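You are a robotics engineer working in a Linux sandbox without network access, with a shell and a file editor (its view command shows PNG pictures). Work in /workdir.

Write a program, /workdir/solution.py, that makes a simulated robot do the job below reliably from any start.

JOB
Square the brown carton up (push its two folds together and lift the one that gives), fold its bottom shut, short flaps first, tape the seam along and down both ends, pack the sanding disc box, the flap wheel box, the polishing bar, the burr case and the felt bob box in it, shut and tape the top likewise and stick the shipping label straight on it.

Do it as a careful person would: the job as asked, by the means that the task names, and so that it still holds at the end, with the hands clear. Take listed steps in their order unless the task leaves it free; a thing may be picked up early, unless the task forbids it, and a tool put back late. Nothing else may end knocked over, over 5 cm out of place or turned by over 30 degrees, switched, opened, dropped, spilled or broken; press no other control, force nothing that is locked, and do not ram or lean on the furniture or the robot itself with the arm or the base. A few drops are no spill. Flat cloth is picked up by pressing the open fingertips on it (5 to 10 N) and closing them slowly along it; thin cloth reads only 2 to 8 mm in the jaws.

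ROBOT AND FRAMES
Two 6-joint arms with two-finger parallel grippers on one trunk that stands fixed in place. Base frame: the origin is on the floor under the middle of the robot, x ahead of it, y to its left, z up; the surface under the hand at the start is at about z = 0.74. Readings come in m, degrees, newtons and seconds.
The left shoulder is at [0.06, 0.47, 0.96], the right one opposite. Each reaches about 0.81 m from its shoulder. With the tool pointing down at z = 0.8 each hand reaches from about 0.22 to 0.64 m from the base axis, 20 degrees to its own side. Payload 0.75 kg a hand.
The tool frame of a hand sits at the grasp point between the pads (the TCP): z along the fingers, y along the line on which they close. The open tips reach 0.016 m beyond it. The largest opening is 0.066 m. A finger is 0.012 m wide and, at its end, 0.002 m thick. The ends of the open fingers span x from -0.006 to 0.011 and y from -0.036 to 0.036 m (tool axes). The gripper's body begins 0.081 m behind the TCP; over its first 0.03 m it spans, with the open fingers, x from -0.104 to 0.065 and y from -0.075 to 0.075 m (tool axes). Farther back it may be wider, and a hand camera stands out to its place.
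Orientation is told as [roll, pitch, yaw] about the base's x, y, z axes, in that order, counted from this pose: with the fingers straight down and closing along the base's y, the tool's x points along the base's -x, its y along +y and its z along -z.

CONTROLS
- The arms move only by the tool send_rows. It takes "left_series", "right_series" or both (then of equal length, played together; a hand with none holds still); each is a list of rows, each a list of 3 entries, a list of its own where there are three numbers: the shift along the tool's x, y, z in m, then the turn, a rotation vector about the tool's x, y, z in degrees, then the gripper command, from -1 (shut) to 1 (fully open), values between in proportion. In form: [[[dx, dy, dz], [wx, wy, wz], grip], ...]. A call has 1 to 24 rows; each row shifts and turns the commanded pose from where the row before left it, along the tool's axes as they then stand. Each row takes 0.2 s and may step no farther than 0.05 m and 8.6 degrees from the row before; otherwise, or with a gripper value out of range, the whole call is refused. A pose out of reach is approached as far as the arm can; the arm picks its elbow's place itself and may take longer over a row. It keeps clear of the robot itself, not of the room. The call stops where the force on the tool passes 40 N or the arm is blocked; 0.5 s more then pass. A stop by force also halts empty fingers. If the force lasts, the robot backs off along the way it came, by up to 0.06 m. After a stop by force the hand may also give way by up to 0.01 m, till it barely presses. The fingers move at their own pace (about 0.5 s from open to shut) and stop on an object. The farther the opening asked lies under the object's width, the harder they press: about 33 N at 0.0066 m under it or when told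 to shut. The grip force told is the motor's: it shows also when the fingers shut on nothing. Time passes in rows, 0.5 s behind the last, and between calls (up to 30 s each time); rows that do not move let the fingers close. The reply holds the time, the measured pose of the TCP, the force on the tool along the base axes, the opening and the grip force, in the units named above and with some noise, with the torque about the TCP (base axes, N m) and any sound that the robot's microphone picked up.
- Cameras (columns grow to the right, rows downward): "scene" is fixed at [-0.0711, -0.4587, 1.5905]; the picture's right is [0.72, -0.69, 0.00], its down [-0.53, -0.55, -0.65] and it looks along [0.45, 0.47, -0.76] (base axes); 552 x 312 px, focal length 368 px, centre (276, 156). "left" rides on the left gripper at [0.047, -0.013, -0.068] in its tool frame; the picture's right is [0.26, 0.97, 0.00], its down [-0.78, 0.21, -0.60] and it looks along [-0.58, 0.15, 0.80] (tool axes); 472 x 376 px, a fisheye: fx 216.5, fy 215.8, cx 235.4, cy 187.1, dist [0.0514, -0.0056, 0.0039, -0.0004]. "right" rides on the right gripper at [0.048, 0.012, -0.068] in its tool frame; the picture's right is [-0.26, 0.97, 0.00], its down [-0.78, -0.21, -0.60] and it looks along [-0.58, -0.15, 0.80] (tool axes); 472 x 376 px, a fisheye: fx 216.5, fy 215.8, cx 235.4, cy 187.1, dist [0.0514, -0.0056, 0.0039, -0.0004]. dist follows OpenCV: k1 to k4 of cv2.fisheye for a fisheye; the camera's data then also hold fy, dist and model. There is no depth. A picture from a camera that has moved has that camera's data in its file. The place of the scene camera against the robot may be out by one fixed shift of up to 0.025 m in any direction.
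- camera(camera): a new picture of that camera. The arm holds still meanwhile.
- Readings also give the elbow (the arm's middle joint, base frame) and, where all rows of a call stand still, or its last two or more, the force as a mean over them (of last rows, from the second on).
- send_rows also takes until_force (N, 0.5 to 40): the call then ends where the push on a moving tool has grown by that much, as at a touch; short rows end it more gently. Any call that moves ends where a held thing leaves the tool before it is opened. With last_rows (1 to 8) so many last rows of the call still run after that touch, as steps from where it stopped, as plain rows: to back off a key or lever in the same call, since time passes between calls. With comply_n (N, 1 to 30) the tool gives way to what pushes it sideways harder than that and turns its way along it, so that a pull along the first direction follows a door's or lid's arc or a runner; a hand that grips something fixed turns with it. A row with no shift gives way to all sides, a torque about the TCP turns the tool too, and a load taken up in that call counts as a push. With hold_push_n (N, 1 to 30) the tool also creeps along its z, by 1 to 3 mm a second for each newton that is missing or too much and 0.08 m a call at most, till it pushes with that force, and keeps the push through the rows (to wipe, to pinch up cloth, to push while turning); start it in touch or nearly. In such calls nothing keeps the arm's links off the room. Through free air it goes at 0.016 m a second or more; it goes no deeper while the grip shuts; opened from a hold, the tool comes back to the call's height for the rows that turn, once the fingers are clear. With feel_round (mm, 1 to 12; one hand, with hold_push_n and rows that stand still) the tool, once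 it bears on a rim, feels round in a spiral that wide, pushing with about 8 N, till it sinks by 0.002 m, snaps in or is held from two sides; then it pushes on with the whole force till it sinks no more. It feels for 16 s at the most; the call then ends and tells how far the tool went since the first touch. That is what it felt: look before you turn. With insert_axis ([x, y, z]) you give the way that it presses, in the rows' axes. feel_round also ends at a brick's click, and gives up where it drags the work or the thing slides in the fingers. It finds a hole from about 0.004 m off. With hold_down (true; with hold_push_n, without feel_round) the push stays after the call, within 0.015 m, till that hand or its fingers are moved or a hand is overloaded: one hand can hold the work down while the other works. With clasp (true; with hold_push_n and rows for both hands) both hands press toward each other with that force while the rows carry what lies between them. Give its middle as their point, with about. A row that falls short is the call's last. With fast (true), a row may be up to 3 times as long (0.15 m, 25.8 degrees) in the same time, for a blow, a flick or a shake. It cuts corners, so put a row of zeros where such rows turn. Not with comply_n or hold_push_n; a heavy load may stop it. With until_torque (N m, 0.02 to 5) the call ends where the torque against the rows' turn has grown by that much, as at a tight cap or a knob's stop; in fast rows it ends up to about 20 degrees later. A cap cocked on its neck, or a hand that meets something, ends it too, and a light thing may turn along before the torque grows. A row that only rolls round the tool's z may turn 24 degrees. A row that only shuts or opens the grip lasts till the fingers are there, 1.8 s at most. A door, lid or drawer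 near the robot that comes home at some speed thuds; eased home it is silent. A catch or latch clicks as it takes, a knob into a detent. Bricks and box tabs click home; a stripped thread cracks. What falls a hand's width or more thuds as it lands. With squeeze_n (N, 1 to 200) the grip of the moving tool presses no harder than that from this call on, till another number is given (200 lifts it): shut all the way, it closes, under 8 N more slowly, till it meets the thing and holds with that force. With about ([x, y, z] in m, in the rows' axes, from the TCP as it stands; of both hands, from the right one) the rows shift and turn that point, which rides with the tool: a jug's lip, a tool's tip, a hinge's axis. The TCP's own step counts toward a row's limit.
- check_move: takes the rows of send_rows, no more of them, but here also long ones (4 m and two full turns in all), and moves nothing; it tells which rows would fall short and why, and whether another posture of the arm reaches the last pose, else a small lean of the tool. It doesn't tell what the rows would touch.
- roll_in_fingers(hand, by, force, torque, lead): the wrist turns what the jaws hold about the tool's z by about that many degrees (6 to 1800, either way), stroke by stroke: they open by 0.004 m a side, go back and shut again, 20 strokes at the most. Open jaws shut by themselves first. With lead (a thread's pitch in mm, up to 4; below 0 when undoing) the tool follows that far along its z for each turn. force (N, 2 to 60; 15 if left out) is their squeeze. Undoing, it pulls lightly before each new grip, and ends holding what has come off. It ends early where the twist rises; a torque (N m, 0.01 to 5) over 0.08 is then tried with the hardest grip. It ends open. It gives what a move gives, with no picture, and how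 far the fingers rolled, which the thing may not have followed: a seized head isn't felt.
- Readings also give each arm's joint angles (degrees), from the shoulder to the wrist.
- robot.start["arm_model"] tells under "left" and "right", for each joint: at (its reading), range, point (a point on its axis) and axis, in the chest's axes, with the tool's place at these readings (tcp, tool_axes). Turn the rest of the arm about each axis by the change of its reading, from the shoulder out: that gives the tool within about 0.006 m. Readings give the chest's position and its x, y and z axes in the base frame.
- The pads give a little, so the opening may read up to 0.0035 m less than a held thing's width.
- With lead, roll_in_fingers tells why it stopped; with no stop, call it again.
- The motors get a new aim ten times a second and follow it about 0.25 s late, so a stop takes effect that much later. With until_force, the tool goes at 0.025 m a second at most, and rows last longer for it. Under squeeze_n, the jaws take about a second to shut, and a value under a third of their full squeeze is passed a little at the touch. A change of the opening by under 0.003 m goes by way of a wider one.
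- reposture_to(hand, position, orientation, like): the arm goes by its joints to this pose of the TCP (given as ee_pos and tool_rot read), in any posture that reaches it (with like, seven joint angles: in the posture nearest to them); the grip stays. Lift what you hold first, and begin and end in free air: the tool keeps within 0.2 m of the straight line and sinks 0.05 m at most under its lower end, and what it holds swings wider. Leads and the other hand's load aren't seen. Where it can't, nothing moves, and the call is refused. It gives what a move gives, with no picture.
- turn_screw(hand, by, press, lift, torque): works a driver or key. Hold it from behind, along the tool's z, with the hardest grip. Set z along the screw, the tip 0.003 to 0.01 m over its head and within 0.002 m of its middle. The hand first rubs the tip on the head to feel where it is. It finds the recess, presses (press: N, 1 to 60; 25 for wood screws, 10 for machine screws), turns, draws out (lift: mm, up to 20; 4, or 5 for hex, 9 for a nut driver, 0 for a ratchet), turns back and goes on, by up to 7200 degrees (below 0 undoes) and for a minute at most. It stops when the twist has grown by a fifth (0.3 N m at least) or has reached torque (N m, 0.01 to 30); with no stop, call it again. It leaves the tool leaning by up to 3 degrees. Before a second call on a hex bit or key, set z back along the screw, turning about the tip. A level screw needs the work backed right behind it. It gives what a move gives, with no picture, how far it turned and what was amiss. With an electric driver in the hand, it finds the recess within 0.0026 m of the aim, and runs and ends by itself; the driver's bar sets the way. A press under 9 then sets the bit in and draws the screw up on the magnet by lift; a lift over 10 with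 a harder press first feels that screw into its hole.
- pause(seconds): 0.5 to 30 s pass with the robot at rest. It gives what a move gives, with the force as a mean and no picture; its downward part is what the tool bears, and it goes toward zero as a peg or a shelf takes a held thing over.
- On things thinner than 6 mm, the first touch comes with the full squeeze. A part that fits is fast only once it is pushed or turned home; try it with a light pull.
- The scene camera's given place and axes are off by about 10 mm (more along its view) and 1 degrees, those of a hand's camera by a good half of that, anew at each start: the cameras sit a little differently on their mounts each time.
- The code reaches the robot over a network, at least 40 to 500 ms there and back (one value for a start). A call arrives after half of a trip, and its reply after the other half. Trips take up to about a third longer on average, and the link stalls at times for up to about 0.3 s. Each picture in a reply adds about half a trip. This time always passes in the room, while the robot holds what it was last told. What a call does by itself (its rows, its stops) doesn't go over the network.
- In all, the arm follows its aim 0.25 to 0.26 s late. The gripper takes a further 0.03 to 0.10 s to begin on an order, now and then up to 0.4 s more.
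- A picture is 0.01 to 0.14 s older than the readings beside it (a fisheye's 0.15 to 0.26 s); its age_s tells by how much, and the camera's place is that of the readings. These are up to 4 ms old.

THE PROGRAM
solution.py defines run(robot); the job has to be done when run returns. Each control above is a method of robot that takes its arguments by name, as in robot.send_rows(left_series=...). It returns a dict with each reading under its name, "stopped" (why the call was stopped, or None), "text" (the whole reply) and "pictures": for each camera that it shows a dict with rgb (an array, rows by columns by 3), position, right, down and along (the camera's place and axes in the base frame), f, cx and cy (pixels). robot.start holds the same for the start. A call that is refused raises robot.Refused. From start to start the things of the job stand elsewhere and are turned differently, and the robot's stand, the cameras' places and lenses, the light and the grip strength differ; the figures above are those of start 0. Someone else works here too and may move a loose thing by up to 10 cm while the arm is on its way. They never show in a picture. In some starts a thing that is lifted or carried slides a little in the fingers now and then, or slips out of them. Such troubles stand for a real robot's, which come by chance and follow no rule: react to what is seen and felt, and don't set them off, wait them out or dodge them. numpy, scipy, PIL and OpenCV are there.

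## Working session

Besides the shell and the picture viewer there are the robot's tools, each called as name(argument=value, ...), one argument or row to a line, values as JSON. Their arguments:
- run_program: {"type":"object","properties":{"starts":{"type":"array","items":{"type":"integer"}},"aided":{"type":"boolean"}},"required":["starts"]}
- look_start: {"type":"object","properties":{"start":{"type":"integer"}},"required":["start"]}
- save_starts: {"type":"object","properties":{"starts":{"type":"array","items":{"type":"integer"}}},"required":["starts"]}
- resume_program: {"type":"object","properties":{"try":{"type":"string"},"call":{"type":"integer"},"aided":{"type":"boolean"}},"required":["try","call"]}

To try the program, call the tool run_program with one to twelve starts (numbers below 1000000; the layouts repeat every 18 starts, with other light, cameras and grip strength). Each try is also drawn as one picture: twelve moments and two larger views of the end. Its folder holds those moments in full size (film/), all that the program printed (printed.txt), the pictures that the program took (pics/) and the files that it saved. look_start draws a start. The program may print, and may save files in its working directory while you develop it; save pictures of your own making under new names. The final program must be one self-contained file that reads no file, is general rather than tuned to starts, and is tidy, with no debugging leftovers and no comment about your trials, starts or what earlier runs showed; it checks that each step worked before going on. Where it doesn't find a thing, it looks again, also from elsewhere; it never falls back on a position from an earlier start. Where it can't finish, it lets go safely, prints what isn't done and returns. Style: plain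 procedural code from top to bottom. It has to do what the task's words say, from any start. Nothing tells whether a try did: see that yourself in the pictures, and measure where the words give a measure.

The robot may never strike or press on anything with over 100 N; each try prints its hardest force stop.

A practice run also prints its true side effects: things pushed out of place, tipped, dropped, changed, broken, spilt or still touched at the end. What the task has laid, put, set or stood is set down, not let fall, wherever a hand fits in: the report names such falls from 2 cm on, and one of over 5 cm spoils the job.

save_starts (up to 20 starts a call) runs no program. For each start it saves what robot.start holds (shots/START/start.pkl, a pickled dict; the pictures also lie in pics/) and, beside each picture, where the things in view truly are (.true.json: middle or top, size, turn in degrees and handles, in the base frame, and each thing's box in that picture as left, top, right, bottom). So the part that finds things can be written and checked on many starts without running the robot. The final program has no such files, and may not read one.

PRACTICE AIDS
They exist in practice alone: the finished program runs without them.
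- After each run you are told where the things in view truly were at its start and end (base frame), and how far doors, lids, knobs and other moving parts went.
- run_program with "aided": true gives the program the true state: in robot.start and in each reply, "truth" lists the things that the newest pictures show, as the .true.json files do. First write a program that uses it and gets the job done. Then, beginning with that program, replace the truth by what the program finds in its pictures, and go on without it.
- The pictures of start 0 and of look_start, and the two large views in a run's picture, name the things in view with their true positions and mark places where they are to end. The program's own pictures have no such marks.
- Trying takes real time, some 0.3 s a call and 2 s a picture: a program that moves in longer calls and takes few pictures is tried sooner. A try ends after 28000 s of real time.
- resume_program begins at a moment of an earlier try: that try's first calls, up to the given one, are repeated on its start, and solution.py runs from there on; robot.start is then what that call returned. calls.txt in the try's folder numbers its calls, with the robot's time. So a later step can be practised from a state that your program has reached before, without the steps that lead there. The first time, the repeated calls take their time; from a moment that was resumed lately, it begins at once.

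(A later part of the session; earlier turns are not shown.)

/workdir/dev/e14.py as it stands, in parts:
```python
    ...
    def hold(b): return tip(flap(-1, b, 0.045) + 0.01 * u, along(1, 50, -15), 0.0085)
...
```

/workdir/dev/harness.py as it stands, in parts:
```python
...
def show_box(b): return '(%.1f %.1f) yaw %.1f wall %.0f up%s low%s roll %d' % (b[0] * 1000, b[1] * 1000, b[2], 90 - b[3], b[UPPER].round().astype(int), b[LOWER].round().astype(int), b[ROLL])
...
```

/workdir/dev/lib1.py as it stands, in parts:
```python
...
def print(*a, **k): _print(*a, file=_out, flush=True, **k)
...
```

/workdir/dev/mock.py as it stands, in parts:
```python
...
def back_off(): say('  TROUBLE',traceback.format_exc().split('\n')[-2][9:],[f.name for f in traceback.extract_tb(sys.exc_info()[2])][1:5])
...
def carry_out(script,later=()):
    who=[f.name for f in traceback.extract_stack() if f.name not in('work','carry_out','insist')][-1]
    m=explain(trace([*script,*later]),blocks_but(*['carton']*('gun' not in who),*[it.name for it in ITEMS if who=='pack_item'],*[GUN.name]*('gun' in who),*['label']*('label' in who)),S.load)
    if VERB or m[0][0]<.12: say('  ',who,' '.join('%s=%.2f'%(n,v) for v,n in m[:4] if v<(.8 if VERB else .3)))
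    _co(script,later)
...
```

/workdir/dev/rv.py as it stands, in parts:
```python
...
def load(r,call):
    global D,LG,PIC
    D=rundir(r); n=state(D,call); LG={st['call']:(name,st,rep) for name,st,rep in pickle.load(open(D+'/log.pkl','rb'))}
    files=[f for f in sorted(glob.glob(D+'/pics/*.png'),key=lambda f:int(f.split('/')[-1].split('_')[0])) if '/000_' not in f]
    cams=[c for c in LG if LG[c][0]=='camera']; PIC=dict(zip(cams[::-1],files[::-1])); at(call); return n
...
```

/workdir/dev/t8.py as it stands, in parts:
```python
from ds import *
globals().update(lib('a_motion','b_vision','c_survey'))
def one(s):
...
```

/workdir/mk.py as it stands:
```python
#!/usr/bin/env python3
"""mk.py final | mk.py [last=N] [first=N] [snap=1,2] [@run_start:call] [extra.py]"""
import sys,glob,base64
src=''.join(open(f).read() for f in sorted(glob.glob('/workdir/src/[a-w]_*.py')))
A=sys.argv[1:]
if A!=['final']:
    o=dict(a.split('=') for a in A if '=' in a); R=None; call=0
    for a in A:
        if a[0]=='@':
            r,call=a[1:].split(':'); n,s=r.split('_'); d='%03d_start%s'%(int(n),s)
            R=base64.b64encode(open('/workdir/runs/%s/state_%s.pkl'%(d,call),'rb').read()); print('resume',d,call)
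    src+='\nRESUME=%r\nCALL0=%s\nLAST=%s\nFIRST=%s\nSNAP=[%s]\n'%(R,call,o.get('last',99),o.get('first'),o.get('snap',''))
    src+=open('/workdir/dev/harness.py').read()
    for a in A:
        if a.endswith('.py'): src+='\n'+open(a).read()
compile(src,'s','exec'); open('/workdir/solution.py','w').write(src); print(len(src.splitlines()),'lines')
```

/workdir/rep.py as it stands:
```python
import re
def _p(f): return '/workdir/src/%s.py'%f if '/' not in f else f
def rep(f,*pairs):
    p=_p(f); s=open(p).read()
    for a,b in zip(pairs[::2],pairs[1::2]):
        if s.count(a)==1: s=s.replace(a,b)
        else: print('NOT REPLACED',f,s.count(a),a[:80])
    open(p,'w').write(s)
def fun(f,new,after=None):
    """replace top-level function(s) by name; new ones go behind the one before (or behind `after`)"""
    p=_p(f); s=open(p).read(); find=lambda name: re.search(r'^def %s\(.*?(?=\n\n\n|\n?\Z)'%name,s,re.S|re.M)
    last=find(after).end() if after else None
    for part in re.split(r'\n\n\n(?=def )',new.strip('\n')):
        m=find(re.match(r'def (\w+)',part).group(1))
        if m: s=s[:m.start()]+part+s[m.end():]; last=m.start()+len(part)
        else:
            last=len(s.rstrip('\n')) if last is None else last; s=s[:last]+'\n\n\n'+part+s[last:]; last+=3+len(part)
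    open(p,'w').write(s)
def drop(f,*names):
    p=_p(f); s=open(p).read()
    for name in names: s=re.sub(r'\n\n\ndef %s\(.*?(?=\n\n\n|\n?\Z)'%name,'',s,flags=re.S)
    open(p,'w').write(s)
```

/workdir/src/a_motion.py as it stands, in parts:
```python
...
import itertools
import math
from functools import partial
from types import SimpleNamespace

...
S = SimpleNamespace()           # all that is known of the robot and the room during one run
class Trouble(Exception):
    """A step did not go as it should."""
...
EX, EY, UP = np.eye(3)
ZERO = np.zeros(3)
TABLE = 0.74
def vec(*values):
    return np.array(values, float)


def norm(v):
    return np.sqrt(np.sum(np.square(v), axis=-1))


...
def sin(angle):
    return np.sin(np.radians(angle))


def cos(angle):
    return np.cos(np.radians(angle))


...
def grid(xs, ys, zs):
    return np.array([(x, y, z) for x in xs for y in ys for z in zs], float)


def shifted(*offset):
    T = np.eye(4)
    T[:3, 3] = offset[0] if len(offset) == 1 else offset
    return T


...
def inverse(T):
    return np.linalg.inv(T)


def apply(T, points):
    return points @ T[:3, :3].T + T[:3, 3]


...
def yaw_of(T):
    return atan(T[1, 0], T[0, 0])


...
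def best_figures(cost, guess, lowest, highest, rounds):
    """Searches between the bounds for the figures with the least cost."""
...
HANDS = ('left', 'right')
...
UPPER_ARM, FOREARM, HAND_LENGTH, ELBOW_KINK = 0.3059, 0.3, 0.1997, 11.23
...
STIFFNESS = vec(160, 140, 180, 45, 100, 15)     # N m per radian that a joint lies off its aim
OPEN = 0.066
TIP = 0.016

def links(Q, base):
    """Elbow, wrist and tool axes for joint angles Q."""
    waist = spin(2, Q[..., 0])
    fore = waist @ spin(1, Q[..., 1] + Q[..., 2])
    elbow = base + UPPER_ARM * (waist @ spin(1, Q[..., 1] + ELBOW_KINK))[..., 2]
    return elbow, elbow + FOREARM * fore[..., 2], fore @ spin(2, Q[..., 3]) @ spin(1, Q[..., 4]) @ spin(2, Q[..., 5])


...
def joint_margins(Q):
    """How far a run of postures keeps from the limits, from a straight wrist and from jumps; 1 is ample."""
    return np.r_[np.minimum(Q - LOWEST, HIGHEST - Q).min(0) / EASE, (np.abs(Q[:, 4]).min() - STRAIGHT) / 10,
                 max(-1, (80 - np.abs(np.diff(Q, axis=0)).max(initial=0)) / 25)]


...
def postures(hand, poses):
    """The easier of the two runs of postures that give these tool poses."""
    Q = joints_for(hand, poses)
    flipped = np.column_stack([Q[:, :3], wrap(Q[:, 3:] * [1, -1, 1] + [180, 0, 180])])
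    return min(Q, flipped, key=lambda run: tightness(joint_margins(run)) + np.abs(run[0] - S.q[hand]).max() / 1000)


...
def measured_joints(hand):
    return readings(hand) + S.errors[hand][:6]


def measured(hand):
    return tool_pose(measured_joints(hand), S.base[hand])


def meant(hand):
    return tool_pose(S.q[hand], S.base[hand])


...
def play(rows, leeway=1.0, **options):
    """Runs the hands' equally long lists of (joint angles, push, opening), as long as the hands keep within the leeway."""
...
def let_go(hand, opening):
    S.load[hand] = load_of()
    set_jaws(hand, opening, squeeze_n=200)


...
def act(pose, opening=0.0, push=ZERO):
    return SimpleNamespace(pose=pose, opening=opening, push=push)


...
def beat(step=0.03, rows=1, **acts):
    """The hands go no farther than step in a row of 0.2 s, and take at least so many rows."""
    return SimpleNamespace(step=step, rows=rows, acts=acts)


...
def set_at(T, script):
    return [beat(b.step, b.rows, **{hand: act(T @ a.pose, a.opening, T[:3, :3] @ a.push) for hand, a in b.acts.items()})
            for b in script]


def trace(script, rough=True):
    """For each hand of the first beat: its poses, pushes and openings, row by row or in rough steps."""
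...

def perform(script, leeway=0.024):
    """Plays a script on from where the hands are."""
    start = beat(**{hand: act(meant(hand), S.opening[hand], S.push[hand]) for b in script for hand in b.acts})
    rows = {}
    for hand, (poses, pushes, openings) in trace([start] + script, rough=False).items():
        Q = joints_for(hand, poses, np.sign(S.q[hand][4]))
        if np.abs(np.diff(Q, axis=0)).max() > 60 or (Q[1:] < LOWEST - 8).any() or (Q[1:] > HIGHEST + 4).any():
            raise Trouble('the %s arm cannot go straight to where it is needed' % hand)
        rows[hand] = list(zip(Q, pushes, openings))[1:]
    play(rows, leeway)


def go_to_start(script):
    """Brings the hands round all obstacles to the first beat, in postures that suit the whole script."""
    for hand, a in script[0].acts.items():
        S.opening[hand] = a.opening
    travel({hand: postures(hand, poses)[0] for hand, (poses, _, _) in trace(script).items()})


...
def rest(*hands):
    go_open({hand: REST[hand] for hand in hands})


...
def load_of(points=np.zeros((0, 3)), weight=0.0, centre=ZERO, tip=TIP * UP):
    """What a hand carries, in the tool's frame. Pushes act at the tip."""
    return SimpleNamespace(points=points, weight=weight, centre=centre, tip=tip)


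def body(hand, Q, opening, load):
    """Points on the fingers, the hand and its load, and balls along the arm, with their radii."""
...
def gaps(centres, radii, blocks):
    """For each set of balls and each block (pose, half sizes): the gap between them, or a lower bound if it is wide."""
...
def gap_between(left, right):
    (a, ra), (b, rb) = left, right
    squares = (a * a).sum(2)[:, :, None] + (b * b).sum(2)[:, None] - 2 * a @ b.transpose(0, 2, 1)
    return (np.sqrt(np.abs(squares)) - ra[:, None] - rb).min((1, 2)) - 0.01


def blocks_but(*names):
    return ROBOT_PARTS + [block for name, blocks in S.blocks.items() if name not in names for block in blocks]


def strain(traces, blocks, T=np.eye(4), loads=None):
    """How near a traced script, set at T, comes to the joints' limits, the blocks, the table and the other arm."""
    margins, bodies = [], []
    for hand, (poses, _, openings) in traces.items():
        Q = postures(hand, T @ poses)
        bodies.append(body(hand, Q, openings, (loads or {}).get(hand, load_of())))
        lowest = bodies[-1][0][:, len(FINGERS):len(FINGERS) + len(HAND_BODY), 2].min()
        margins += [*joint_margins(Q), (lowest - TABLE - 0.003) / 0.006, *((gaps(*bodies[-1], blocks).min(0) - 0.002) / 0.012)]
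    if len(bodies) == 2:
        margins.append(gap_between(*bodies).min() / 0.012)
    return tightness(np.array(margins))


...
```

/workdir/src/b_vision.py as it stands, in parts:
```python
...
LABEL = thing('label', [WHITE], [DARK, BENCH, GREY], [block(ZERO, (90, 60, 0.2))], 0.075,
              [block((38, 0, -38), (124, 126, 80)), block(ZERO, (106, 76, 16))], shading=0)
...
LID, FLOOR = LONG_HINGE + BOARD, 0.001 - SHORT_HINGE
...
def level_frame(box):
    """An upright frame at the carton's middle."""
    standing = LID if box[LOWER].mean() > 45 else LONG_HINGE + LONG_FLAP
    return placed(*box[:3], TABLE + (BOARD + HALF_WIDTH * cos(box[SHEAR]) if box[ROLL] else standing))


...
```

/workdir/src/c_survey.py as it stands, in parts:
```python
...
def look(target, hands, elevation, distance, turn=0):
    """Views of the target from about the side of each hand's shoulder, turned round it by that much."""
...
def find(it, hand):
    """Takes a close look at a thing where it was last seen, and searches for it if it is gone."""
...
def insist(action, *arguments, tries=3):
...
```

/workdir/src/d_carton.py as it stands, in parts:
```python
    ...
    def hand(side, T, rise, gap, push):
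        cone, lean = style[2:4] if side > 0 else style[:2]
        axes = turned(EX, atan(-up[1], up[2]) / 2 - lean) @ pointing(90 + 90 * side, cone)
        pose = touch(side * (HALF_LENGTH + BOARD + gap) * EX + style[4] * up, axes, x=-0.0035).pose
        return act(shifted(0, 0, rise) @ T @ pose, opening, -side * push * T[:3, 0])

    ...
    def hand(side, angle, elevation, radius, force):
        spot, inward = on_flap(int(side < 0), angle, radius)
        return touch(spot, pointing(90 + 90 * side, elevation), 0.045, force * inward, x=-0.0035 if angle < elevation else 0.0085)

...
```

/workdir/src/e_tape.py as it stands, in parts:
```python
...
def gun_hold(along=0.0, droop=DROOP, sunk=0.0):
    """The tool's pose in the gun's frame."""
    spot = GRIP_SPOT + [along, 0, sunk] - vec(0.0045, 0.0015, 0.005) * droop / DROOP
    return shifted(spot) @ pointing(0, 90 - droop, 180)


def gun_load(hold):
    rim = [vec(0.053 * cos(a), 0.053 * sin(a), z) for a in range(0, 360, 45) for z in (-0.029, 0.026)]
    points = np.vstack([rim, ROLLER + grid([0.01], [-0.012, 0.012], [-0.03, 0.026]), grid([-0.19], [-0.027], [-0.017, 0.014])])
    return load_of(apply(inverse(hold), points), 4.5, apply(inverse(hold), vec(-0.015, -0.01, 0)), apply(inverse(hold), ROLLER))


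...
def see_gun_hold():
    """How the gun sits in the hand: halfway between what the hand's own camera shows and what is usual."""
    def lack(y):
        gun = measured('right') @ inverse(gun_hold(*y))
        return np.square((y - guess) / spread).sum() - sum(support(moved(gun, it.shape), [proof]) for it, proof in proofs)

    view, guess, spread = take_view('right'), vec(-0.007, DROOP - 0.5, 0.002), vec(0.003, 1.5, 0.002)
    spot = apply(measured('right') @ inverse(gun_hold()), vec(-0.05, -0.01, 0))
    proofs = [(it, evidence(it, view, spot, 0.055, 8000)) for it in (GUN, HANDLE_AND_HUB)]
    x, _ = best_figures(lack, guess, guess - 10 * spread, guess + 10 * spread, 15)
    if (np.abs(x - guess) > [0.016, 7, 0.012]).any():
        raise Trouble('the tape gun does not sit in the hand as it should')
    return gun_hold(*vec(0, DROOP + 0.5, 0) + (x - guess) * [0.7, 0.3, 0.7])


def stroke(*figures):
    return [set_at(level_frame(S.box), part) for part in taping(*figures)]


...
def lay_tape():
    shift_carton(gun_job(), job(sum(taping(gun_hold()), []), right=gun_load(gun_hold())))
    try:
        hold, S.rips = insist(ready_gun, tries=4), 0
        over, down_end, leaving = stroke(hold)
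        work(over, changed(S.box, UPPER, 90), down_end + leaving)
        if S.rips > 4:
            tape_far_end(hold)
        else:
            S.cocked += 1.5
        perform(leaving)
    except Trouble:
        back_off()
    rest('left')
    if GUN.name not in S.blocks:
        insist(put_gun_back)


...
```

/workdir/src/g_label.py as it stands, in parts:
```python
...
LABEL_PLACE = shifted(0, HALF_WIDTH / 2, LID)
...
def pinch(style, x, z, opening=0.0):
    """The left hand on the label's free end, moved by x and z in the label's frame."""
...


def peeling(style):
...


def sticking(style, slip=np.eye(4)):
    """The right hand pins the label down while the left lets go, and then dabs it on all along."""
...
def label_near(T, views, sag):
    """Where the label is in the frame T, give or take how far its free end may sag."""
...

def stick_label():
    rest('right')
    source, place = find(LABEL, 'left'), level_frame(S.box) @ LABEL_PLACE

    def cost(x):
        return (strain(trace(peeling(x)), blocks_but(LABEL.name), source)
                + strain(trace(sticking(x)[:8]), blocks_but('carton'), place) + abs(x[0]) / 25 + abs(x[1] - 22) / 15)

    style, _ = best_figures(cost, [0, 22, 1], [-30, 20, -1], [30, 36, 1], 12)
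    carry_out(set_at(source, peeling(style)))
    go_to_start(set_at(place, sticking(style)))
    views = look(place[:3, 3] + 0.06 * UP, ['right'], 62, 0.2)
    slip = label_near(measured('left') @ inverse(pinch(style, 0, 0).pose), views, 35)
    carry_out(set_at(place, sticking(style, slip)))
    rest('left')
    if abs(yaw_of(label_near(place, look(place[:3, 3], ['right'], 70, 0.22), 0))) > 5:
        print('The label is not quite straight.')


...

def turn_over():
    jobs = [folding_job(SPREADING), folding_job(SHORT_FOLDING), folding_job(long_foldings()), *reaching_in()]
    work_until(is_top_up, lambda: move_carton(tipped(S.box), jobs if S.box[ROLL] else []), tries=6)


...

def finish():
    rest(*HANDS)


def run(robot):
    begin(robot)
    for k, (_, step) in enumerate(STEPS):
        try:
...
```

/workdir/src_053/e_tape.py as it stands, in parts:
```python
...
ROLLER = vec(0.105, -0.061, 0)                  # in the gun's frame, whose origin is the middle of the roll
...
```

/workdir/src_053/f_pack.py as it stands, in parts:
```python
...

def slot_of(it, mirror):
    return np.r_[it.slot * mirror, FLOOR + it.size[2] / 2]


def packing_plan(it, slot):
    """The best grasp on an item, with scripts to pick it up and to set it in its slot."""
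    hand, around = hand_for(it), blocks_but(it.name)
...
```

```bash
cd /workdir && python - <<'E'
from rep import *
rep('e_tape',"S.rips > 4","S.rips > 5",'''"""How the gun sits in the hand: halfway between what the hand's own camera shows and what is usual."""''','''"""How the gun sits in the hand. The hand's own camera is too close to be exact, so it only corrects the usual hold."""''')
E
grep -h -e STOP -e TROUBLE runs/054_start{2,5,8,9,12,13,15,17}/out.txt | grep -v "does not sit" | cut -c1-175; echo; awk '$1>=512 && $1<=519' runs/053_start7/out.txt | cut -c1-220; sed -n '195,290p' src/d_carton.py
```

```text
224 t704 STOP stopped in row 13 (right hand): the held thing left the tool; the commanded pose is now the measured one t: 707.5 left_ee_pos: [0.3003, 0.1009, 1.0194] left_tool
224 t707 TROUBLE an arm was stopped on its way ['insist', 'ready_gun', 'take_gun', 'perform', 'play']
376 t1123 TROUBLE the carton does not take the shape that it should ['_run_code', '<module>', 'run', 'tape_seam', 'work_until']
299 t842 TROUBLE the carton does not take the shape that it should ['_run_code', '<module>', 'run', 'tape_seam', 'work_until']
304 t1007 STOP stopped in row 10 (left hand): the held thing left the tool; the commanded pose is now the measured one t: 1011.2 left_ee_pos: [0.5296, 0.3419, 0.8418] left_too
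304 t1011 TROUBLE an arm was stopped on its way ['pack', 'insist', 'pack_item', 'perform', 'play']
348 t1114 STOP stopped in row 10 (right hand): the held thing left the tool; the commanded pose is now the measured one t: 1117.6 left_ee_pos: [0.323, 0.4466, 1.0065] left_too
348 t1117 TROUBLE an arm was stopped on its way ['pack', 'insist', 'pack_item', 'perform', 'play']
163 t510 TROUBLE there is no room for the hand at the tape gun ['ready_gun', 'take_gun', 'hover_over', '<lambda>', 'gun_plan']
316 t903 TROUBLE the carton does not take the shape that it should ['_run_code', '<module>', 'run', 'tape_seam', 'work_until']
464 t1492 STOP stopped in row 4 (right hand): the arm was blocked; the commanded pose is now the measured one t: 1493.9 left_ee_pos: [0.4079, 0.0785, 0.84] left_tool_rot: [-2.
464 t1493 TROUBLE an arm was stopped on its way ['tape_seam', 'work_until', 'lay_tape', 'perform', 'play']
468 t1499 STOP stopped in row 7 (right hand): the arm was blocked; the commanded pose is now the measured one t: 1501.7 left_ee_pos: [0.4272, 0.0998, 0.937] left_tool_rot: [0.
468 t1501 TROUBLE an arm was stopped on its way ['work_until', 'lay_tape', 'back_off', 'perform', 'play']
469 t1501 STOP stopped in row 7 (right hand): the arm was blocked; the commanded pose is now the measured one t: 1503.9 left_ee_pos: [0.4271, 0.0997, 0.937] left_tool_rot: [0.
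469 t1503 TROUBLE an arm was stopped on its way ['work_until', 'lay_tape', 'back_off', 'perform', 'play']
298 t951 TROUBLE the carton does not take the shape that it should ['_run_code', '<module>', 'run', 'tape_seam', 'work_until']
447 t1491 STOP stopped in row 7 (right hand): the arm was blocked; the commanded pose is now the measured one t: 1493.1 left_ee_pos: [0.3223, 0.4549, 1.0002] left_tool_rot: [2
447 t1493 TROUBLE an arm was stopped on its way ['put_gun_back', 'carry_out', 'go_to_start', 'travel', 'play']
449 t1496 TROUBLE the right arm cannot go straight to where it is needed ['work_until', 'lay_tape', 'insist', 'back_off', 'perform']
449 t1496 TROUBLE the right arm cannot go straight to where it is needed ['work_until', 'lay_tape', 'insist', 'back_off', 'perform']
496 t1626 STOP stopped in row 4 (right hand): the arm was blocked; the commanded pose is now the measured one t: 1627.7 left_ee_pos: [0.3916, 0.0897, 0.8497] left_tool_rot: [3
496 t1627 TROUBLE an arm was stopped on its way ['tape_seam', 'work_until', 'lay_tape', 'perform', 'play']
500 t1633 STOP stopped in row 7 (right hand): the arm was blocked; the commanded pose is now the measured one t: 1635.3 left_ee_pos: [0.4096, 0.1107, 0.9474] left_tool_rot: [6
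500 t1635 TROUBLE an arm was stopped on its way ['work_until', 'lay_tape', 'back_off', 'perform', 'play']
501 t1635 STOP stopped in row 6 (right hand): the arm was blocked; the commanded pose is now the measured one t: 1637.2 left_ee_pos: [0.4097, 0.1107, 0.9475] left_tool_rot: [6
501 t1637 TROUBLE an arm was stopped on its way ['work_until', 'lay_tape', 'back_off', 'perform', 'play']
562 t1826 STOP stopped in row 5 (right hand): the arm was blocked; the commanded pose is now the measured one t: 1828.4 left_ee_pos: [0.3874, 0.0854, 0.8496] left_tool_rot: [3
562 t1828 TROUBLE an arm was stopped on its way ['tape_seam', 'work_until', 'lay_tape', 'perform', 'play']
566 t1833 STOP stopped in row 7 (right hand): the arm was blocked; the commanded pose is now the measured one t: 1835.8 left_ee_pos: [0.4025, 0.1046, 0.9406] left_tool_rot: [4
566 t1835 TROUBLE an arm was stopped on its way ['work_until', 'lay_tape', 'back_off', 'perform', 'play']
567 t1835 STOP stopped in row 6 (right hand): the arm was blocked; the commanded pose is now the measured one t: 1837.7 left_ee_pos: [0.4025, 0.1047, 0.9405] left_tool_rot: [4
567 t1837 TROUBLE an arm was stopped on its way ['work_until', 'lay_tape', 'back_off', 'perform', 'play']
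273 t950 TROUBLE the fingers have missed the flap wheel box ['run', 'pack', 'insist', 'pack_item', 'grip']

512 t1422    bend l err[ 0  0 -1] F[-4  5  0] w39.6 |  
517 t1444 STOP stopped in row 8 (left hand): the force on the tool passed its limit at 48 N (the readings are from after the stop); the commanded pose is now the measured one t: 1447.0 left_ee_pos: [0.4277, 0.0946, 0.921
517 t1447 TROUBLE an arm was stopped on its way ['bend', 'work', 'carry_out', 'perform', 'play']
519 t1451    back_off l err[ 0 -1  8] F[ 1 -1 -4] w0.0 | (379.5 77.0 790) yaw -82.5 tilt 90 wall 87.7 b[89 89 90 90?] t[89 89 89 -7] 
def on_flap(wall, angle, radius, off=0.003):
    """A spot on an upper flap, off outside its inner face, and the direction that folds the flap in."""
    T = wall_frames(0)[wall] @ shifted(0, 0, SHORT_HINGE if wall < 2 else LONG_HINGE) @ turned(EX, angle)
    return apply(T, vec(0, off, radius)), -T[:3, 1]


def short_folding():
    """Both short flaps are bent far in, as they spring back."""
    def hand(side, angle, elevation, radius, force):
        spot, inward = on_flap(int(side < 0), angle, radius)
        return touch(spot, pointing(90 + 90 * side, elevation), 0.045, force * inward, x=-0.0035 if angle < elevation else 0.0085)

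    stages = [(0, 30, 0.046, 0), (20, 33, 0.046, 3), (45, 35, 0.04, 4), (70, 35, 0.038, 4), (90, 38, 0.034, 5),
              (105, 46, 0.03, 6), (118, 52, 0.028, 7), (131, 53, 0.028, 8)]
    return ([both(hand, -40, 30, 0.07, 0), both(hand, -20, 30, 0.046, 0, step=0.01), *(both(hand, *s, step=0.004) for s in stages)],
            [both(hand, 90, 50, 0.032, 0, step=0.005), both(hand, 45, 45, 0.05, 0, step=0.01), both(hand, -30, 40, 0.1, 0)])


def spreading():
    """Both long flaps are bent outward, to let the hands in."""
    def hand(side, angle, radius, force):
        spot, inward = on_flap(2 + (side > 0), angle, radius, -0.003)
        return touch(spot, turned(EX, side * (angle + 20) * 0.3) @ pointing(90 + 90 * side, 60), 0, -force * inward, x=0.0085)

    return ([both(hand, 8, 0.11, 0), both(hand, 15, 0.058, 0, step=0.012),
             *(both(hand, angle, 0.058, 4, step=0.005) for angle in (-10, -30, -55, -78))],
            [both(hand, angle, radius, 0, step=0.012) for angle, radius in ((-50, 0.058), (-20, 0.06), (-5, 0.12))])


def long_folding(lean, skew, near_done=False, far_done=False):
    """The left fingers spread between the short flaps and take them down, while the right hand folds the near long flap.

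    The right hand then straddles the carton's edge, so that the carton cannot slide when the left folds the far one.
    """
    def wedge(x, z, opening=0.04):
        return touch(vec(x, 0.027, z), pointing(90, 90), opening)

    def near(angle, force=0, off=ZERO):
        spot, inward = on_flap(3, angle, max(0.046, 0.054 - angle / 4000))
        return touch(spot + off, pointing(90, 48, -90) @ turned(EY, lean), OPEN, force * inward, y=-0.034)

    def far(angle, force=0, off=ZERO):
        spot, inward = on_flap(2, angle, 0.056)
        return touch(spot + off, turned(EX, -10) @ pointing(skew, 25 + angle / 6), 0, force * inward, x=0.0085)

    beside = near(0, 0, vec(0, -0.065, -0.01))
    wedging = [beat(left=wedge(-0.14, 0.1), right=beside), beat(0.02, left=wedge(0, 0.075)), beat(0.006, left=wedge(0, 0.048)),
               beat(rows=5, left=wedge(0, 0.048, 0.061)), beat(0.004, left=wedge(0, 0.034, 0.061))]
    leaving = [beat(rows=3, left=wedge(0, 0.034)), beat(0.012, left=wedge(0, 0.08)), beat(left=wedge(-0.13, 0.12))]
    nearer = [*(beat(0.005, right=near(angle, 4)) for angle in (0, 20, 45, 70, 90)), beat(rows=2, right=near(90, 10))]
    farther = [beat(left=far(0, 0, vec(-0.05, 0.06, 0.05))), beat(0.02, left=far(0, 0, vec(0, 0.06, -0.012))),
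               *(beat(0.005, left=far(angle, 4)) for angle in (0, 20, 45, 70, 90)), beat(rows=2, left=far(90, 8))]
    if near_done or far_done:
        folding = [beat(right=beside, **farther[0].acts), farther[1], *(nearer + farther[2:] if near_done else farther[2:] + nearer)]
    else:
        folding = wedging + nearer + leaving + farther
    return folding, [beat(0.008, left=far(60), right=near(60)),
                     beat(0.02, left=far(30, 0, vec(0, 0.03, 0.04)), right=near(30, 0, vec(0, -0.04, 0.04)))]


SHORT_FOLDING, SPREADING = [short_folding()], [spreading()]


def long_foldings(*done):
    return [long_folding(0, 0, *done), long_folding(-25, 15, *done)]


def folding_job(ways):
    return job(*(folding for folding, _ in ways))


def bend(ways, seconds, flaps, angle):
    """Plays the easiest of some folding scripts on the carton and holds its end, so that the creases set."""
    shift_carton(folding_job(ways))
    scripts = ways[np.argmin(folding_job(ways)(level_frame(S.box)))]
    folding, leaving = (set_at(level_frame(S.box), script) for script in scripts)
    work(folding, changed(S.box, flaps, angle), leaving)
    wait(seconds)
    perform(leaving)


def fold_short_flaps():
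    work_until(lambda: S.box[SHORT].min() > 55, bend, SHORT_FOLDING, 12, SHORT, 81)


def spread_long_flaps():
    work_until(lambda: S.box[LONG].max() < -22, bend, SPREADING, 0.5, LONG, -37)


def fold_long_flaps():
    work_until(lambda: S.box[LONG].min() > 42, lambda: bend(long_foldings(*S.box[LONG][::-1] > 30), 12, LONG, 55))
```

```bash
cd /workdir && python dev/lg.py 54_12 462 470 r | cut -c1-190; python dev/lg.py 54_12 462 465 l | cut -c1-130;  python dev/lg.py 54_15 445 450 r | cut -c1-190; python dev/lg.py 54_15 495 501 r | cut -c1-190; python dev/lg.py 53_7 513 518 l | cut -c1-190; grep -h "^46[48] " runs/054_start12/calls.txt | cut -c1-400
```

```text
462 1489.2 lay_tape r err[ 7 -4  0] F[-6 17 -5] w22.3 [ 98.  61.  35. -71.  80.  24.] [-0.4 -0.2  1.  -1.1  0.5 -0.6] [[0.216, 0.128, 0.936], -28.0, 92] rip
463 1492.5 lay_tape r err[  2  -2 -13] F[-2 10 -7] w22.4 [ 98.  62.  37. -71.  78.  28.] [-0.1  1.5 -0.6 -0.1  0.5 -0.4] [[0.21, 0.131, 0.894], -29.0, 92] rip
464 1493.9 lay_tape r err[ -96   50 -235] F[ 1 -8 -2] w21.8 [ 78.  29.  50. -24.  65.  20.] [ 19.5  35.1  -7.4 -45.5  11.8  10. ] [[0.211, 0.124, 0.863], -30.0, 88] snap, rip
465 1496.0 wait r err[0 0 1] F[ 1 -8 -2] w21.8 [ 97.  64.  42. -69.  76.  30.] [ 0.   0.  -0.2  0.1  0.2  0. ] [[0.211, 0.123, 0.863], -30.0, 88] 
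466 1498.5 back_off r err[1 0 0] F[ 1 -6 -1] w21.8 [ 97.  64.  42. -69.  76.  30.] [-0.1  0.1 -0.3  0.1  0.2  0. ] [[0.211, 0.123, 0.863], -30.0, 88] 
467 1499.5 reposture r err[1 0 0] F[ 0 -7 -1] w21.8 [ 97.  64.  42. -69.  76.  30.] [-0.1  0.1 -0.3  0.1  0.2  0. ] [[0.211, 0.123, 0.863], -30.0, 88] 
468 1501.7 back_off r err[ 16   0 -80] F[ 0 -3 -3] w21.8 [100.  56.  41. -67.  82.  23.] [-1.5  7.3  1.3 -1.4 -2.8  5.5] [[0.2, 0.115, 0.866], -31.0, 86] 
469 1503.9 back_off r err[ 17   0 -37] F[-2  2  0] w21.8 [102.  59.  42. -67.  84.  25.] [-1.4  4.5 -0.9 -1.8 -0.4 -1.2] [[0.182, 0.106, 0.88], -32.0, 84] 
470 1505.4 back_off r err[  3  -1 -14] F[ -4  20 -11] w21.8 [101.  62.  41. -69.  85.  22.] [-0.2  1.3  0.4 -0.4 -0.4  1.7] [[0.184, 0.105, 0.886], -32.0, 85] 
462 1489.2 lay_tape l err[-1 -1 -4] F[ 0  0 24] w39.9 [-30.  46.  76. -58.  75. 118.] [-0.1  0.2  0.7 -0.8 -0.8  0.3] rip
463 1492.5 lay_tape l err[-1 -1 -4] F[ 0  0 24] w39.9 [-30.  46.  76. -58.  75. 118.] [-0.1  0.2  0.7 -0.8 -0.8  0.3] rip
464 1493.9 lay_tape l err[-29 -45 -65] F[-1  1  3] w39.9 [-24.  41.  72. -54.  84. 114.] [-5.9  5.   4.5 -4.5 -9.9  4.8] snap, rip
465 1496.0 wait l err[0 0 0] F[0 0 2] w39.9 [-30.  46.  77. -59.  74. 118.] [0. 0. 0. 0. 0. 0.] 
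445 1485.3 reposture r err[-2  1 -4] F[-2  3 -2] w21.7 [100.  51.  23. -61.  88.  11.] [ 0.1  0.7 -0.8  0.   0.4 -0.7] [[0.18, 0.11, 1.067], -26.0, 92] 
446 1491.0 travel r err[-2  1 -6] F[ 0  0 -3] w21.7 [100.  51.  23. -61.  88.  11.] [ 0.1  0.8 -0.6  0.   0.3 -0.7] [[0.18, 0.111, 1.065], -26.0, 92] 
447 1493.1 travel r err[-176  261  -43] F[-1 -6 -5] w21.7 [ 54.  13.  72. -13.  83. -86.] [ 38.9  38.2 -40.8 -42.5   1.4  91.5] [[0.247, 0.103, 1.015], -34.0, 82] 
448 1495.3 wait r err[-4  1  2] F[ 1 -8 -6] w21.7 [ 93.  51.  31. -55.  84.   5.] [ 0.4  0.  -0.4 -0.1  0.2  0.1] [[0.244, 0.104, 1.017], -34.0, 82] 
449 1496.2 reposture r err[-3  0  2] F[ 0 -7 -6] w21.7 [ 93.  51.  31. -55.  84.   5.] [ 0.3  0.  -0.4 -0.1  0.2  0.1] [[0.244, 0.104, 1.017], -34.0, 82] 
450 1497.6 back_off r err[-2 -2 23] F[ 0 -8 -5] w21.7 [ 93.  54.  21. -55.  88.  -0.] [ 0.4 -0.4 -2.9 -1.2  0.6 -1.4] [[0.247, 0.102, 1.058], -32.0, 84] 
495 1626.2 lay_tape r err[  4  -3 -14] F[-2 16 -8] w22.0 [100.  60.  42. -73.  76.  32.] [-0.2  1.   0.7 -0.3  0.3  0.4] [[0.188, 0.129, 0.898], -29.0, 92] rip
496 1627.7 lay_tape r err[ -90   48 -237] F[ 3 -6 -1] w21.7 [ 80.  26.  55. -27.  59.  24.] [ 18.3  35.1  -7.  -44.7  13.3  10.4] [[0.195, 0.124, 0.867], -29.0, 88] snap, rip
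497 1629.9 wait r err[ 0  0 -1] F[ 2 -5 -1] w21.7 [ 99.  61.  48. -71.  73.  34.] [ 0.   0.1 -0.1  0.1  0.  -0.1] [[0.195, 0.124, 0.867], -29.0, 88] 
498 1632.4 back_off r err[0 0 0] F[ 1 -4  0] w21.7 [ 99.  61.  48. -71.  73.  34.] [ 0.   0.1 -0.2  0.1  0.1 -0.1] [[0.195, 0.124, 0.867], -29.0, 88] 
499 1633.3 reposture r err[0 0 0] F[ 1 -5 -1] w21.7 [ 99.  61.  48. -71.  73.  34.] [ 0.   0.1 -0.2  0.1  0.1 -0.1] [[0.195, 0.124, 0.867], -29.0, 88] 
500 1635.3 back_off r err[ 21   3 -79] F[ 2  0 -2] w21.7 [101.  53.  48. -69.  78.  27.] [-1.9  8.  -0.1 -2.1 -2.6  4.3] [[0.191, 0.117, 0.871], -28.0, 87] 
501 1637.2 back_off r err[ 23   2 -42] F[-1 -1  1] w21.7 [103.  55.  50. -69.  80.  29.] [-2.   5.1 -0.7 -2.7 -1.2 -0.9] [[0.18, 0.107, 0.88], -29.0, 84] 
513 1427.9 bend l err[0 0 0] F[0 2 4] w57.6 [-48.  41.  69.   0.  69. -55.] [-0.   0.1 -0.3  0.   0.4  0.3] 
514 1433.8 bend l err[-1  1 -6] F[ 2 -1  1] w39.6 [-48.  41.  69.   0.  69. -55.] [-0.   0.5  0.2  0.  -0.3 -0. ] 
515 1439.2 bend l err[ 0  0 -2] F[-4  1  0] w0.0 [-18.  26.  94. -74.  57.  94.] [-0.2  0.   0.1  0.3 -0.6 -0. ] 
516 1444.8 bend l err[ 0  0 12] F[ 6  2 10] w0.0 [-29.  28. 103. -83.  49. 109.] [-0.1 -1.6  0.2  0.4 -0.3  1.2] 
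517 1447.0 bend l err[20  4 54] F[0 0 1] w0.0 [-34.  29. 105. -76.  42. 103.] [ 2.7 -4.8 -0.1 -4.8  2.8  5.2] 
518 1449.1 wait l err[0 0 0] F[0 1 0] w0.0 [-31.  24. 105. -80.  45. 108.] [0. 0. 0. 0. 0. 0.] 
464 1493.9 s send_rows
468 1501.7 s send_rows
```

```bash
cd /workdir && cat > /tmp/h2.py <<'E'
for r,c in (('54_12',464),('54_15',496),('54_15',447)):
    load(r,c); print(show_box(S.box),'edge',S.edge)
    G=measured('right')@inverse(gun_hold()); print('roller',apply(G,ROLLER),'tcp',measured('right')[:3,3],'handle end',apply(G,vec(-.19,-.027,0)))
    blocks=blocks_but('carton'); names=['robot0','robot1','robot2']+[n for n,b in S.blocks.items() if n!='carton' for _ in b]
    B={}
    for hand,(P,_,op) in trace(sum(stroke(gun_hold()),[])).items():
        Q=postures(hand,P); B[hand]=body(hand,Q,op,gun_load(gun_hold()) if hand=='right' else load_of()); g=gaps(*B[hand],blocks)
        print(hand,' '.join('%s %.0f@%d/%d'%(names[k][:6],g[:,k].min()*1000,g[:,k].argmin(),len(Q)) for k in range(len(blocks)) if g[:,k].min()<.03),' j%.1f'%joint_margins(Q).min())
    print('between',(gap_between(B['left'],B['right'])*1000).round())
    for h in HANDS: print(h,links(measured_joints(h),S.base[h])[:2],S.last[h+'_elbow'])
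E
python dev/rv.py /tmp/h2.py; ls runs/054_start12/pics | grep scene | tail -5;  ls runs/054_start15/film; grep -c . runs/054_start15/calls.txt
```

```text
(405.8 7.6) yaw -33.0 wall 91 up[84 84 57 64] low[90 90 90 90] roll 0 edge 0.21000000000000008
roller [0.286 0.064 0.753] tcp [0.16  0.157 0.876] handle end [0.082 0.193 0.927]
000_scene.json
000_scene.png
00_0s.png
01_52s.png
02_87s.png
03_143s.png
04_272s.png
05_461s.png
06_661s.png
07_916s.png
08_1139s.png
09_1414s.png
10_1654s.png
11_1975s.png
613Traceback (most recent call last):
  File "/workdir/dev/rv.py", line 29, in <module>
    for a in _A: exec(open(a).read() if a.endswith('.py') else a)
                 ~~~~^^^^^^^^^^^^^^^^^^^^^^^^^^^^^^^^^^^^^^^^^^^^
  File "<string>", line 6, in <module>
  File "/workdir/src/e_tape.py", line 154, in stroke
    return [set_at(level_frame(S.box), part) for part in taping(*figures)]
                                                         ~~~~~~^^^^^^^^^^
  File "/workdir/src/e_tape.py", line 42, in taping
    over = [beat(left=astride(-0.07, 0.08), right=gun(end + 0.03, 0.035, -2)),
                                                  ~~~^^^^^^^^^^^^^^^^^^^^^^^
  File "/workdir/src/e_tape.py", line 31, in gun
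    cocked = np.interp(lead, [-8, 0, 10, 50], [1, S.cocked, S.cocked, S.cocked + 2])
                                                  ^^^^^^^^
AttributeError: 'types.SimpleNamespace' object has no attribute 'cocked'. Did you mean: 'packed'?
```

```bash
cd /workdir && cat dev/lg.py | head -12; cat > /tmp/h3.py <<'E'
rows=[]
for d in sorted(glob.glob('/workdir/runs/05[34]_start*')):
    prev=None
    for name,st,r in pickle.load(open(d+'/log.pkl','rb')):
        if 'right_joint angles' not in r: continue
        q=np.delete(r['right_joint angles'],2)
        if prev is not None and name=='send_rows' and st['aim']['right'][1]<prev[1]-5:
            e,w,R=links(prev,ZERO); u=vec(cos(prev[0]),sin(prev[0]),0); gun=abs(r['right_grip_width']-.022)<.002 and 'lay_tape' in st['who']
            cg=w+R@(gun_load(gun_hold()).centre+HAND_LENGTH*UP)
            rows.append((round(w@u*1000),round(cg@u*1000),gun,d[-11:].replace('_start','_').lstrip('/0'),st['call'],int(r['t']),prev[:3].round().astype(int).tolist(),round(q[1]),'BLOCK' if 'blocked' in str(r['stopped']) else ''))
        prev=q
for x in sorted([x for x in rows if x[2]],reverse=True)[:34]: print(*x)
print(sorted([x for x in rows if not x[2]],reverse=True)[:4])
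E
python dev/rv.py /tmp/h3.py
```

```text
# lg.py run_start first last : per-call hand state + true box
import sys; A=sys.argv[1:]
exec(open('/workdir/dev/ds.py').read().replace("if os.path.exists('/workdir/view/a.png'): os.remove('/workdir/view/a.png')",''))
for f in sorted(glob.glob('/workdir/src/[a-w]_*.py')): exec(compile(open(f).read(),f,'exec'))
CALL0=0; SNAP=[]; H=open('/workdir/dev/harness.py').read(); exec(H[:H.index("after('perform'")])
def rundir(r): n,s=r.split('_'); return '/workdir/runs/%03d_start%s'%(int(n),s)
def state(d,call):
    n=max(c for c in (int(f.split('_')[-1][:-4]) for f in glob.glob(d+'/state_*')) if c<=call)
    vars(S).update(pickle.loads(zlib.decompress(open(d+'/state_%d.pkl'%n,'rb').read()))); return n
if __name__=='__main__':
    d=rundir(A[0]); n0=state(d,int(A[1]))
    for name,st,r in pickle.load(open(d+'/log.pkl','rb')):
593 546 True 53_7 611 1738 [94, 63, 33] 32 
591 562 True 54_12 464 1493 [97, 64, 36] 64 BLOCK
586 546 True 53_6 494 1457 [98, 60, 39] 31 
586 529 True 54_12 473 1517 [100, 62, 40] 19 
586 528 True 54_12 470 1505 [100, 64, 41] 63 
585 556 True 54_12 468 1501 [97, 64, 42] 64 BLOCK
585 544 True 54_12 469 1503 [98, 64, 42] 64 BLOCK
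584 537 True 53_15 212 664 [102, 58, 26] 52 BLOCK
582 544 True 53_4 477 1567 [95, 58, 42] 29 
581 563 True 54_15 496 1627 [99, 61, 44] 61 BLOCK
578 554 True 54_12 233 729 [104, 55, 40] 30 
578 523 True 53_9 205 594 [102, 54, 37] 29 
577 559 True 54_8 575 1826 [97, 59, 47] 22 
576 560 True 54_15 562 1828 [99, 58, 47] 58 BLOCK
574 558 True 54_15 500 1635 [98, 61, 49] 61 BLOCK
574 551 True 54_12 188 601 [104, 53, 43] 28 
574 547 True 54_15 501 1637 [99, 61, 48] 60 BLOCK
573 532 True 54_15 505 1650 [101, 59, 49] 24 
573 532 True 54_15 502 1638 [101, 60, 49] 59 
572 526 True 54_9 300 869 [107, 53, 27] 10 
571 522 True 54_9 200 610 [107, 52, 31] 15 
571 506 True 54_13 283 911 [107, 53, 27] 18 
571 506 True 53_6 242 698 [101, 52, 42] 26 
570 557 True 54_15 452 1504 [92, 55, 21] 17 
567 554 True 54_15 566 1835 [98, 58, 52] 58 BLOCK
567 523 True 53_1 444 1335 [94, 53, 51] 28 
566 544 True 54_15 567 1837 [98, 58, 53] 57 BLOCK
566 531 True 53_15 219 683 [102, 50, 34] 15 
564 533 True 54_15 571 1851 [100, 54, 54] 26 
564 531 True 54_15 568 1839 [100, 57, 54] 55 
563 526 True 54_9 250 739 [107, 49, 36] 16 
563 520 True 53_9 244 714 [103, 48, 47] 26 
562 525 True 53_10 447 1375 [94, 52, 54] 26 
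562 519 True 54_16 216 655 [102, 49, 51] 23 
[(591, 636, False, '53_5', 104, 263, [63, 61, 25], 30, ''), (590, 553, False, '53_15', 108, 278, [66, 60, 28], 28, ''), (589, 609, False, '53_9', 75, 149, [75, 60, 34], -3, ''), (588, 614, False, '53_4', 62, 148, [38, 59, 31], 5, '')]
```

```bash
cd /workdir
python - <<'E'
from rep import *
rep('a_motion',"""        Q = postures(hand, T @ poses)
        bodies.append(body(hand, Q, openings, (loads or {}).get(hand, load_of())))
""","""        Q, load = postures(hand, T @ poses), (loads or {}).get(hand, load_of())
        bodies.append(body(hand, Q, openings, load))
        if load.weight > 2:
            margins.append((LADEN_REACH - norm(links(Q, ZERO)[1][:, :2]).max()) / 0.03)
""","OPEN = 0.066\n","LADEN_REACH = 0.572                             # with the wrist farther out, the shoulder cannot raise the tape gun\nOPEN = 0.066\n")
E
sed -i 's/^def state(d,call):/def state(d,call):\n    S.rips,S.cocked=0,2.5/' dev/lg.py; cat dev/mock.py | head -50; (timeout 560 python dev/mock.py 12 16 7 > /tmp/m1.txt 2>&1 &  timeout 560 python dev/mock.py 15 9 3 > /tmp/m2.txt 2>&1; wait); cut -c1-250 /tmp/m1.txt /tmp/m2.txt
```

```text
# kinematic mock with perception replaced by truth/expectation.  usage: mock.py starts... [-n last_step] [-v]
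import os
os.environ['OMP_NUM_THREADS']=os.environ['OPENBLAS_NUM_THREADS']='1'
import sys,pickle,json,time,glob,numpy as np,traceback
np.set_printoptions(precision=3,suppress=True,linewidth=200)
for f in sorted(glob.glob('/workdir/src/[a-w]_*.py')): exec(compile(open(f).read(),f,'exec'))
exec(open('/workdir/dev/explain.py').read())
LAY=pickle.load(open('/workdir/dev/layouts.pkl','rb')); OUT=[]
def say(*a): OUT.append(' '.join(map(str,a)))
class R:
    t=0; Refused=KeyboardInterrupt; pics=0
    def rep(s):
        r=dict(s.start,stopped=None,text='t:',heard='rip',t=round(s.t,1))
        for h in HANDS:
            r[h+'_joint angles']=np.insert(S.q[h]*JOINT_SIGN[h],2,0)
            near=min(ITEMS+[GUN],key=lambda it:norm(apply(S.pose[it.name],-.09*EX*(it is GUN))-meant(h)[:3,3])); r[h+'_grip_width']=S.opening[h] or (.018 if near is GUN else near.size[1])
            if len(S.load[h].points): r[h+'_grip_width']=S.last[h+'_grip_width']
        return r
    def send_rows(s,left_series=(),right_series=(),**k):
        for r in [*left_series,*right_series]: assert norm(np.array(r[0]))<=.05 and norm(np.array(r[1]))<=8.6 and abs(r[2])<=1,r
        s.t+=.8+.2*len(left_series or right_series); return s.rep()
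    def pause(s,seconds): s.t+=seconds; return s.rep()
def take_view(h): S.robot.pics+=1
def see_carton(*a): look(level_frame(S.box)[:3,3],HANDS,42,.34); believe(S.box)
def locate(it,views): return S.pose[it.name]
def reposture(h,q): S.q[h]=q; S.aim[h]=aim_for(h,q,ZERO); S.robot.t+=2; return True
def refine(it,x,views): return S.pose[it.name],1
evidence=lambda *a:0; support=lambda *a:0; fit_edges=lambda it,sh,x,g,*a:g; agreement=lambda *a:(1,1)
is_top_up=lambda:not S.box[ROLL] and S.box[UPPER].mean()<45; see_gun_hold=lambda:gun_hold()
label_near=lambda *a:np.eye(4); is_taped=lambda:True
def in_carton(it,hand,slot):
    look(level_frame(S.box)[:3,3],[hand],80,.27); note_place(it,level_frame(S.box)@shifted(slot)); S.packed.append(it.name); return True
_pi=pack_item
def pack_item(it,slot): p=packing_plan(it,slot); (VERB or p.cost>5) and say('  ',it.name,slot,round(p.cost,1)); _pi(it,slot)
grip=lambda hand,it,w,f: set_jaws(hand,0); has_lost_load=lambda h:False
def back_off(): say('  TROUBLE',traceback.format_exc().split('\n')[-2][9:],[f.name for f in traceback.extract_tb(sys.exc_info()[2])][1:5])
_co=carry_out
def carry_out(script,later=()):
    who=[f.name for f in traceback.extract_stack() if f.name not in('work','carry_out','insist')][-1]
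    m=explain(trace([*script,*later]),blocks_but(*['carton']*('gun' not in who),*[it.name for it in ITEMS if who=='pack_item'],*[GUN.name]*('gun' in who),*['label']*('label' in who)),S.load)
    if VERB or m[0][0]<.12: say('  ',who,' '.join('%s=%.2f'%(n,v) for v,n in m[:4] if v<(.8 if VERB else .3)))
    _co(script,later)
def one(s):
    OUT.clear(); t0=time.time(); r=R(); r.start=pickle.load(open(f'/workdir/shots/{s}/start.pkl','rb')); begin(r); S.packed=[]; L=LAY[s]
    del S.blocks['unseen']; S.edge=L['edge']; S.blocks['leaflet']=L['leaflet']
    for it in [GUN,LABEL]+ITEMS: note_place(it,L[it.name])
    believe(changed(FLAT,slice(3),L['flat'])); S.blocks['wall']=[wall_at(L.get('wall',.62))]; rest(*HANDS); say('== %d'%s,L['flat'],'edge',round(S.edge,2))
    for name,step in STEPS[1:LAST+1]:
        t=time.time(); b=S.box
        try: step()
```

```bash
cd /workdir && tail -12 dev/mock.py; ls -la /tmp/m1.txt /tmp/m2.txt
```

```text
    believe(changed(FLAT,slice(3),L['flat'])); S.blocks['wall']=[wall_at(L.get('wall',.62))]; rest(*HANDS); say('== %d'%s,L['flat'],'edge',round(S.edge,2))
    for name,step in STEPS[1:LAST+1]:
        t=time.time(); b=S.box
        try: step()
        except Exception: say(traceback.format_exc()[-700:]); break
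        if VERB or (b[:3]!=S.box[:3]).any(): say(' ',name,S.box[:3],'sim',round(r.t),'cpu',round(time.time()-t))
    say(' total sim',round(r.t),'pics',r.pics,'cpu',round(time.time()-t0)); print('\n'.join(OUT),flush=True)
A=sys.argv[1:]; VERB='-v' in A; LAST=99
if '-n' in A: LAST=int(A.pop(A.index('-n')+1))
if __name__=='__main__':
    from multiprocessing import Pool
    Pool(2).map(one,[int(a) for a in A if a.isdigit()],1)
-rw-r--r-- 1 agent agent 0 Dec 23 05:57 /tmp/m1.txt
-rw-r--r-- 1 agent agent 0 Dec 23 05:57 /tmp/m2.txt
```

```bash
cd /workdir && pkill -f mock.py; python - <<'E'
from rep import *
rep('a_motion',"def perform(script, leeway=0.024):","def perform(script, leeway=0.024, **options):","    play(rows, leeway)\n","    play(rows, leeway, **options)\n",
"import math\n","import math\nfrom contextlib import suppress\n")
fun('f_pack','''def slot_of(it, mirror):
    """Where the item's middle goes in the carton: on the floor, unless another item has come to lie there."""
    foot = apply(level_frame(S.box), np.r_[it.slot * mirror, FLOOR + 0.011] + grid(*[np.linspace(-0.5, 0.5, 7)] * 2, [0]) * it.size)
    under = [2 * S.blocks[name][0][1][2] for name in S.packed if gaps(foot[None], 0, S.blocks[name]).min() < -0.009]
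    return np.r_[it.slot * mirror, FLOOR + max(under, default=0) + it.size[2] / 2]
''')
fun('g_label','''def fetch_label(place):
    """Peels the label off its feeder. Returns the script that sticks it on, for how it is seen to lie in the fingers."""
    def cost(x):
        return (strain(trace(peeling(x)), blocks_but(LABEL.name), source)
                + strain(trace(sticking(x)[:8]), blocks_but('carton'), place) + abs(x[0]) / 25 + abs(x[1] - 22) / 15)

    rest('right')
    source = find(LABEL, 'left')
    style, _ = best_figures(cost, [0, 22, 1], [-30, 20, -1], [30, 36, 1], 12)
    carry_out(set_at(source, peeling(style)))
    go_to_start(set_at(place, sticking(style)))
    for elevation, turn in ((62, 0), (50, 30), (70, -30)):
        views = look(place[:3, 3] + 0.06 * UP, ['right'], elevation, 0.2, turn)
        with suppress(Trouble):
            return set_at(place, sticking(style, label_near(measured('left') @ inverse(pinch(style, 0, 0).pose), views, 35)))
    raise Trouble('the label is not in the fingers')
''',after='label_near')
fun('g_label','''def stick_label():
    place = level_frame(S.box) @ LABEL_PLACE
    carry_out(insist(fetch_label, place))
    rest('left')
    for turn in (0, 30, -30):
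        with suppress(Trouble):
            if abs(yaw_of(label_near(place, look(place[:3, 3], ['right'], 70, 0.22, turn), 0))) < 5:
                return
    raise Trouble('the label is not seen to lie straight on the carton')
''')
fun('g_label','''def set_down(hand):
    """Lowers what the hand still holds until it rests on something, and lets go."""
    with suppress(Trouble):
        perform([beat(0.005, **{hand: act(shifted(0, 0, TABLE + 0.02 - meant(hand)[2, 3]) @ meant(hand))})], until_force=10)
    let_go(hand, OPEN)
''',after='turn_over')
fun('g_label','''def finish():
    for hand in HANDS:
        if S.load[hand].weight:
            set_down(hand)
            back_off()
    rest(*HANDS)
''')
rep('g_label',"""            break
    finish()""","""            break
    with suppress(Trouble, robot.Refused):
        insist(finish)""")
E
tail -45 src/g_label.py | head -32; ./mk.py && python -c "import solution" && cp -r src src_055
```

```text
def turn_over():
    jobs = [folding_job(SPREADING), folding_job(SHORT_FOLDING), folding_job(long_foldings()), *reaching_in()]
    work_until(is_top_up, lambda: move_carton(tipped(S.box), jobs if S.box[ROLL] else []), tries=6)


def set_down(hand):
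    """Lowers what the hand still holds until it rests on something, and lets go."""
    with suppress(Trouble):
        perform([beat(0.005, **{hand: act(shifted(0, 0, TABLE + 0.02 - meant(hand)[2, 3]) @ meant(hand))})], until_force=10)
    let_go(hand, OPEN)


STEPS = [('finding the things', survey),
         ('squaring the carton up', square_up),
         ('turning it bottom up', lambda: tip_carton(folding_job(SHORT_FOLDING), folding_job(long_foldings()))),
         ('folding the short bottom flaps', fold_short_flaps),
         ('folding the long bottom flaps', fold_long_flaps),
         ('taping the bottom', tape_seam),
         ('turning it top up', turn_over),
         ('spreading the top flaps', spread_long_flaps),
         ('packing the five things', pack),
         ('folding the short top flaps', fold_short_flaps),
         ('folding the long top flaps', fold_long_flaps),
         ('taping the top', tape_seam),
         ('sticking the label on', stick_label)]


def finish():
    for hand in HANDS:
        if S.load[hand].weight:
            set_down(hand)
            back_off()
2091 lines
```

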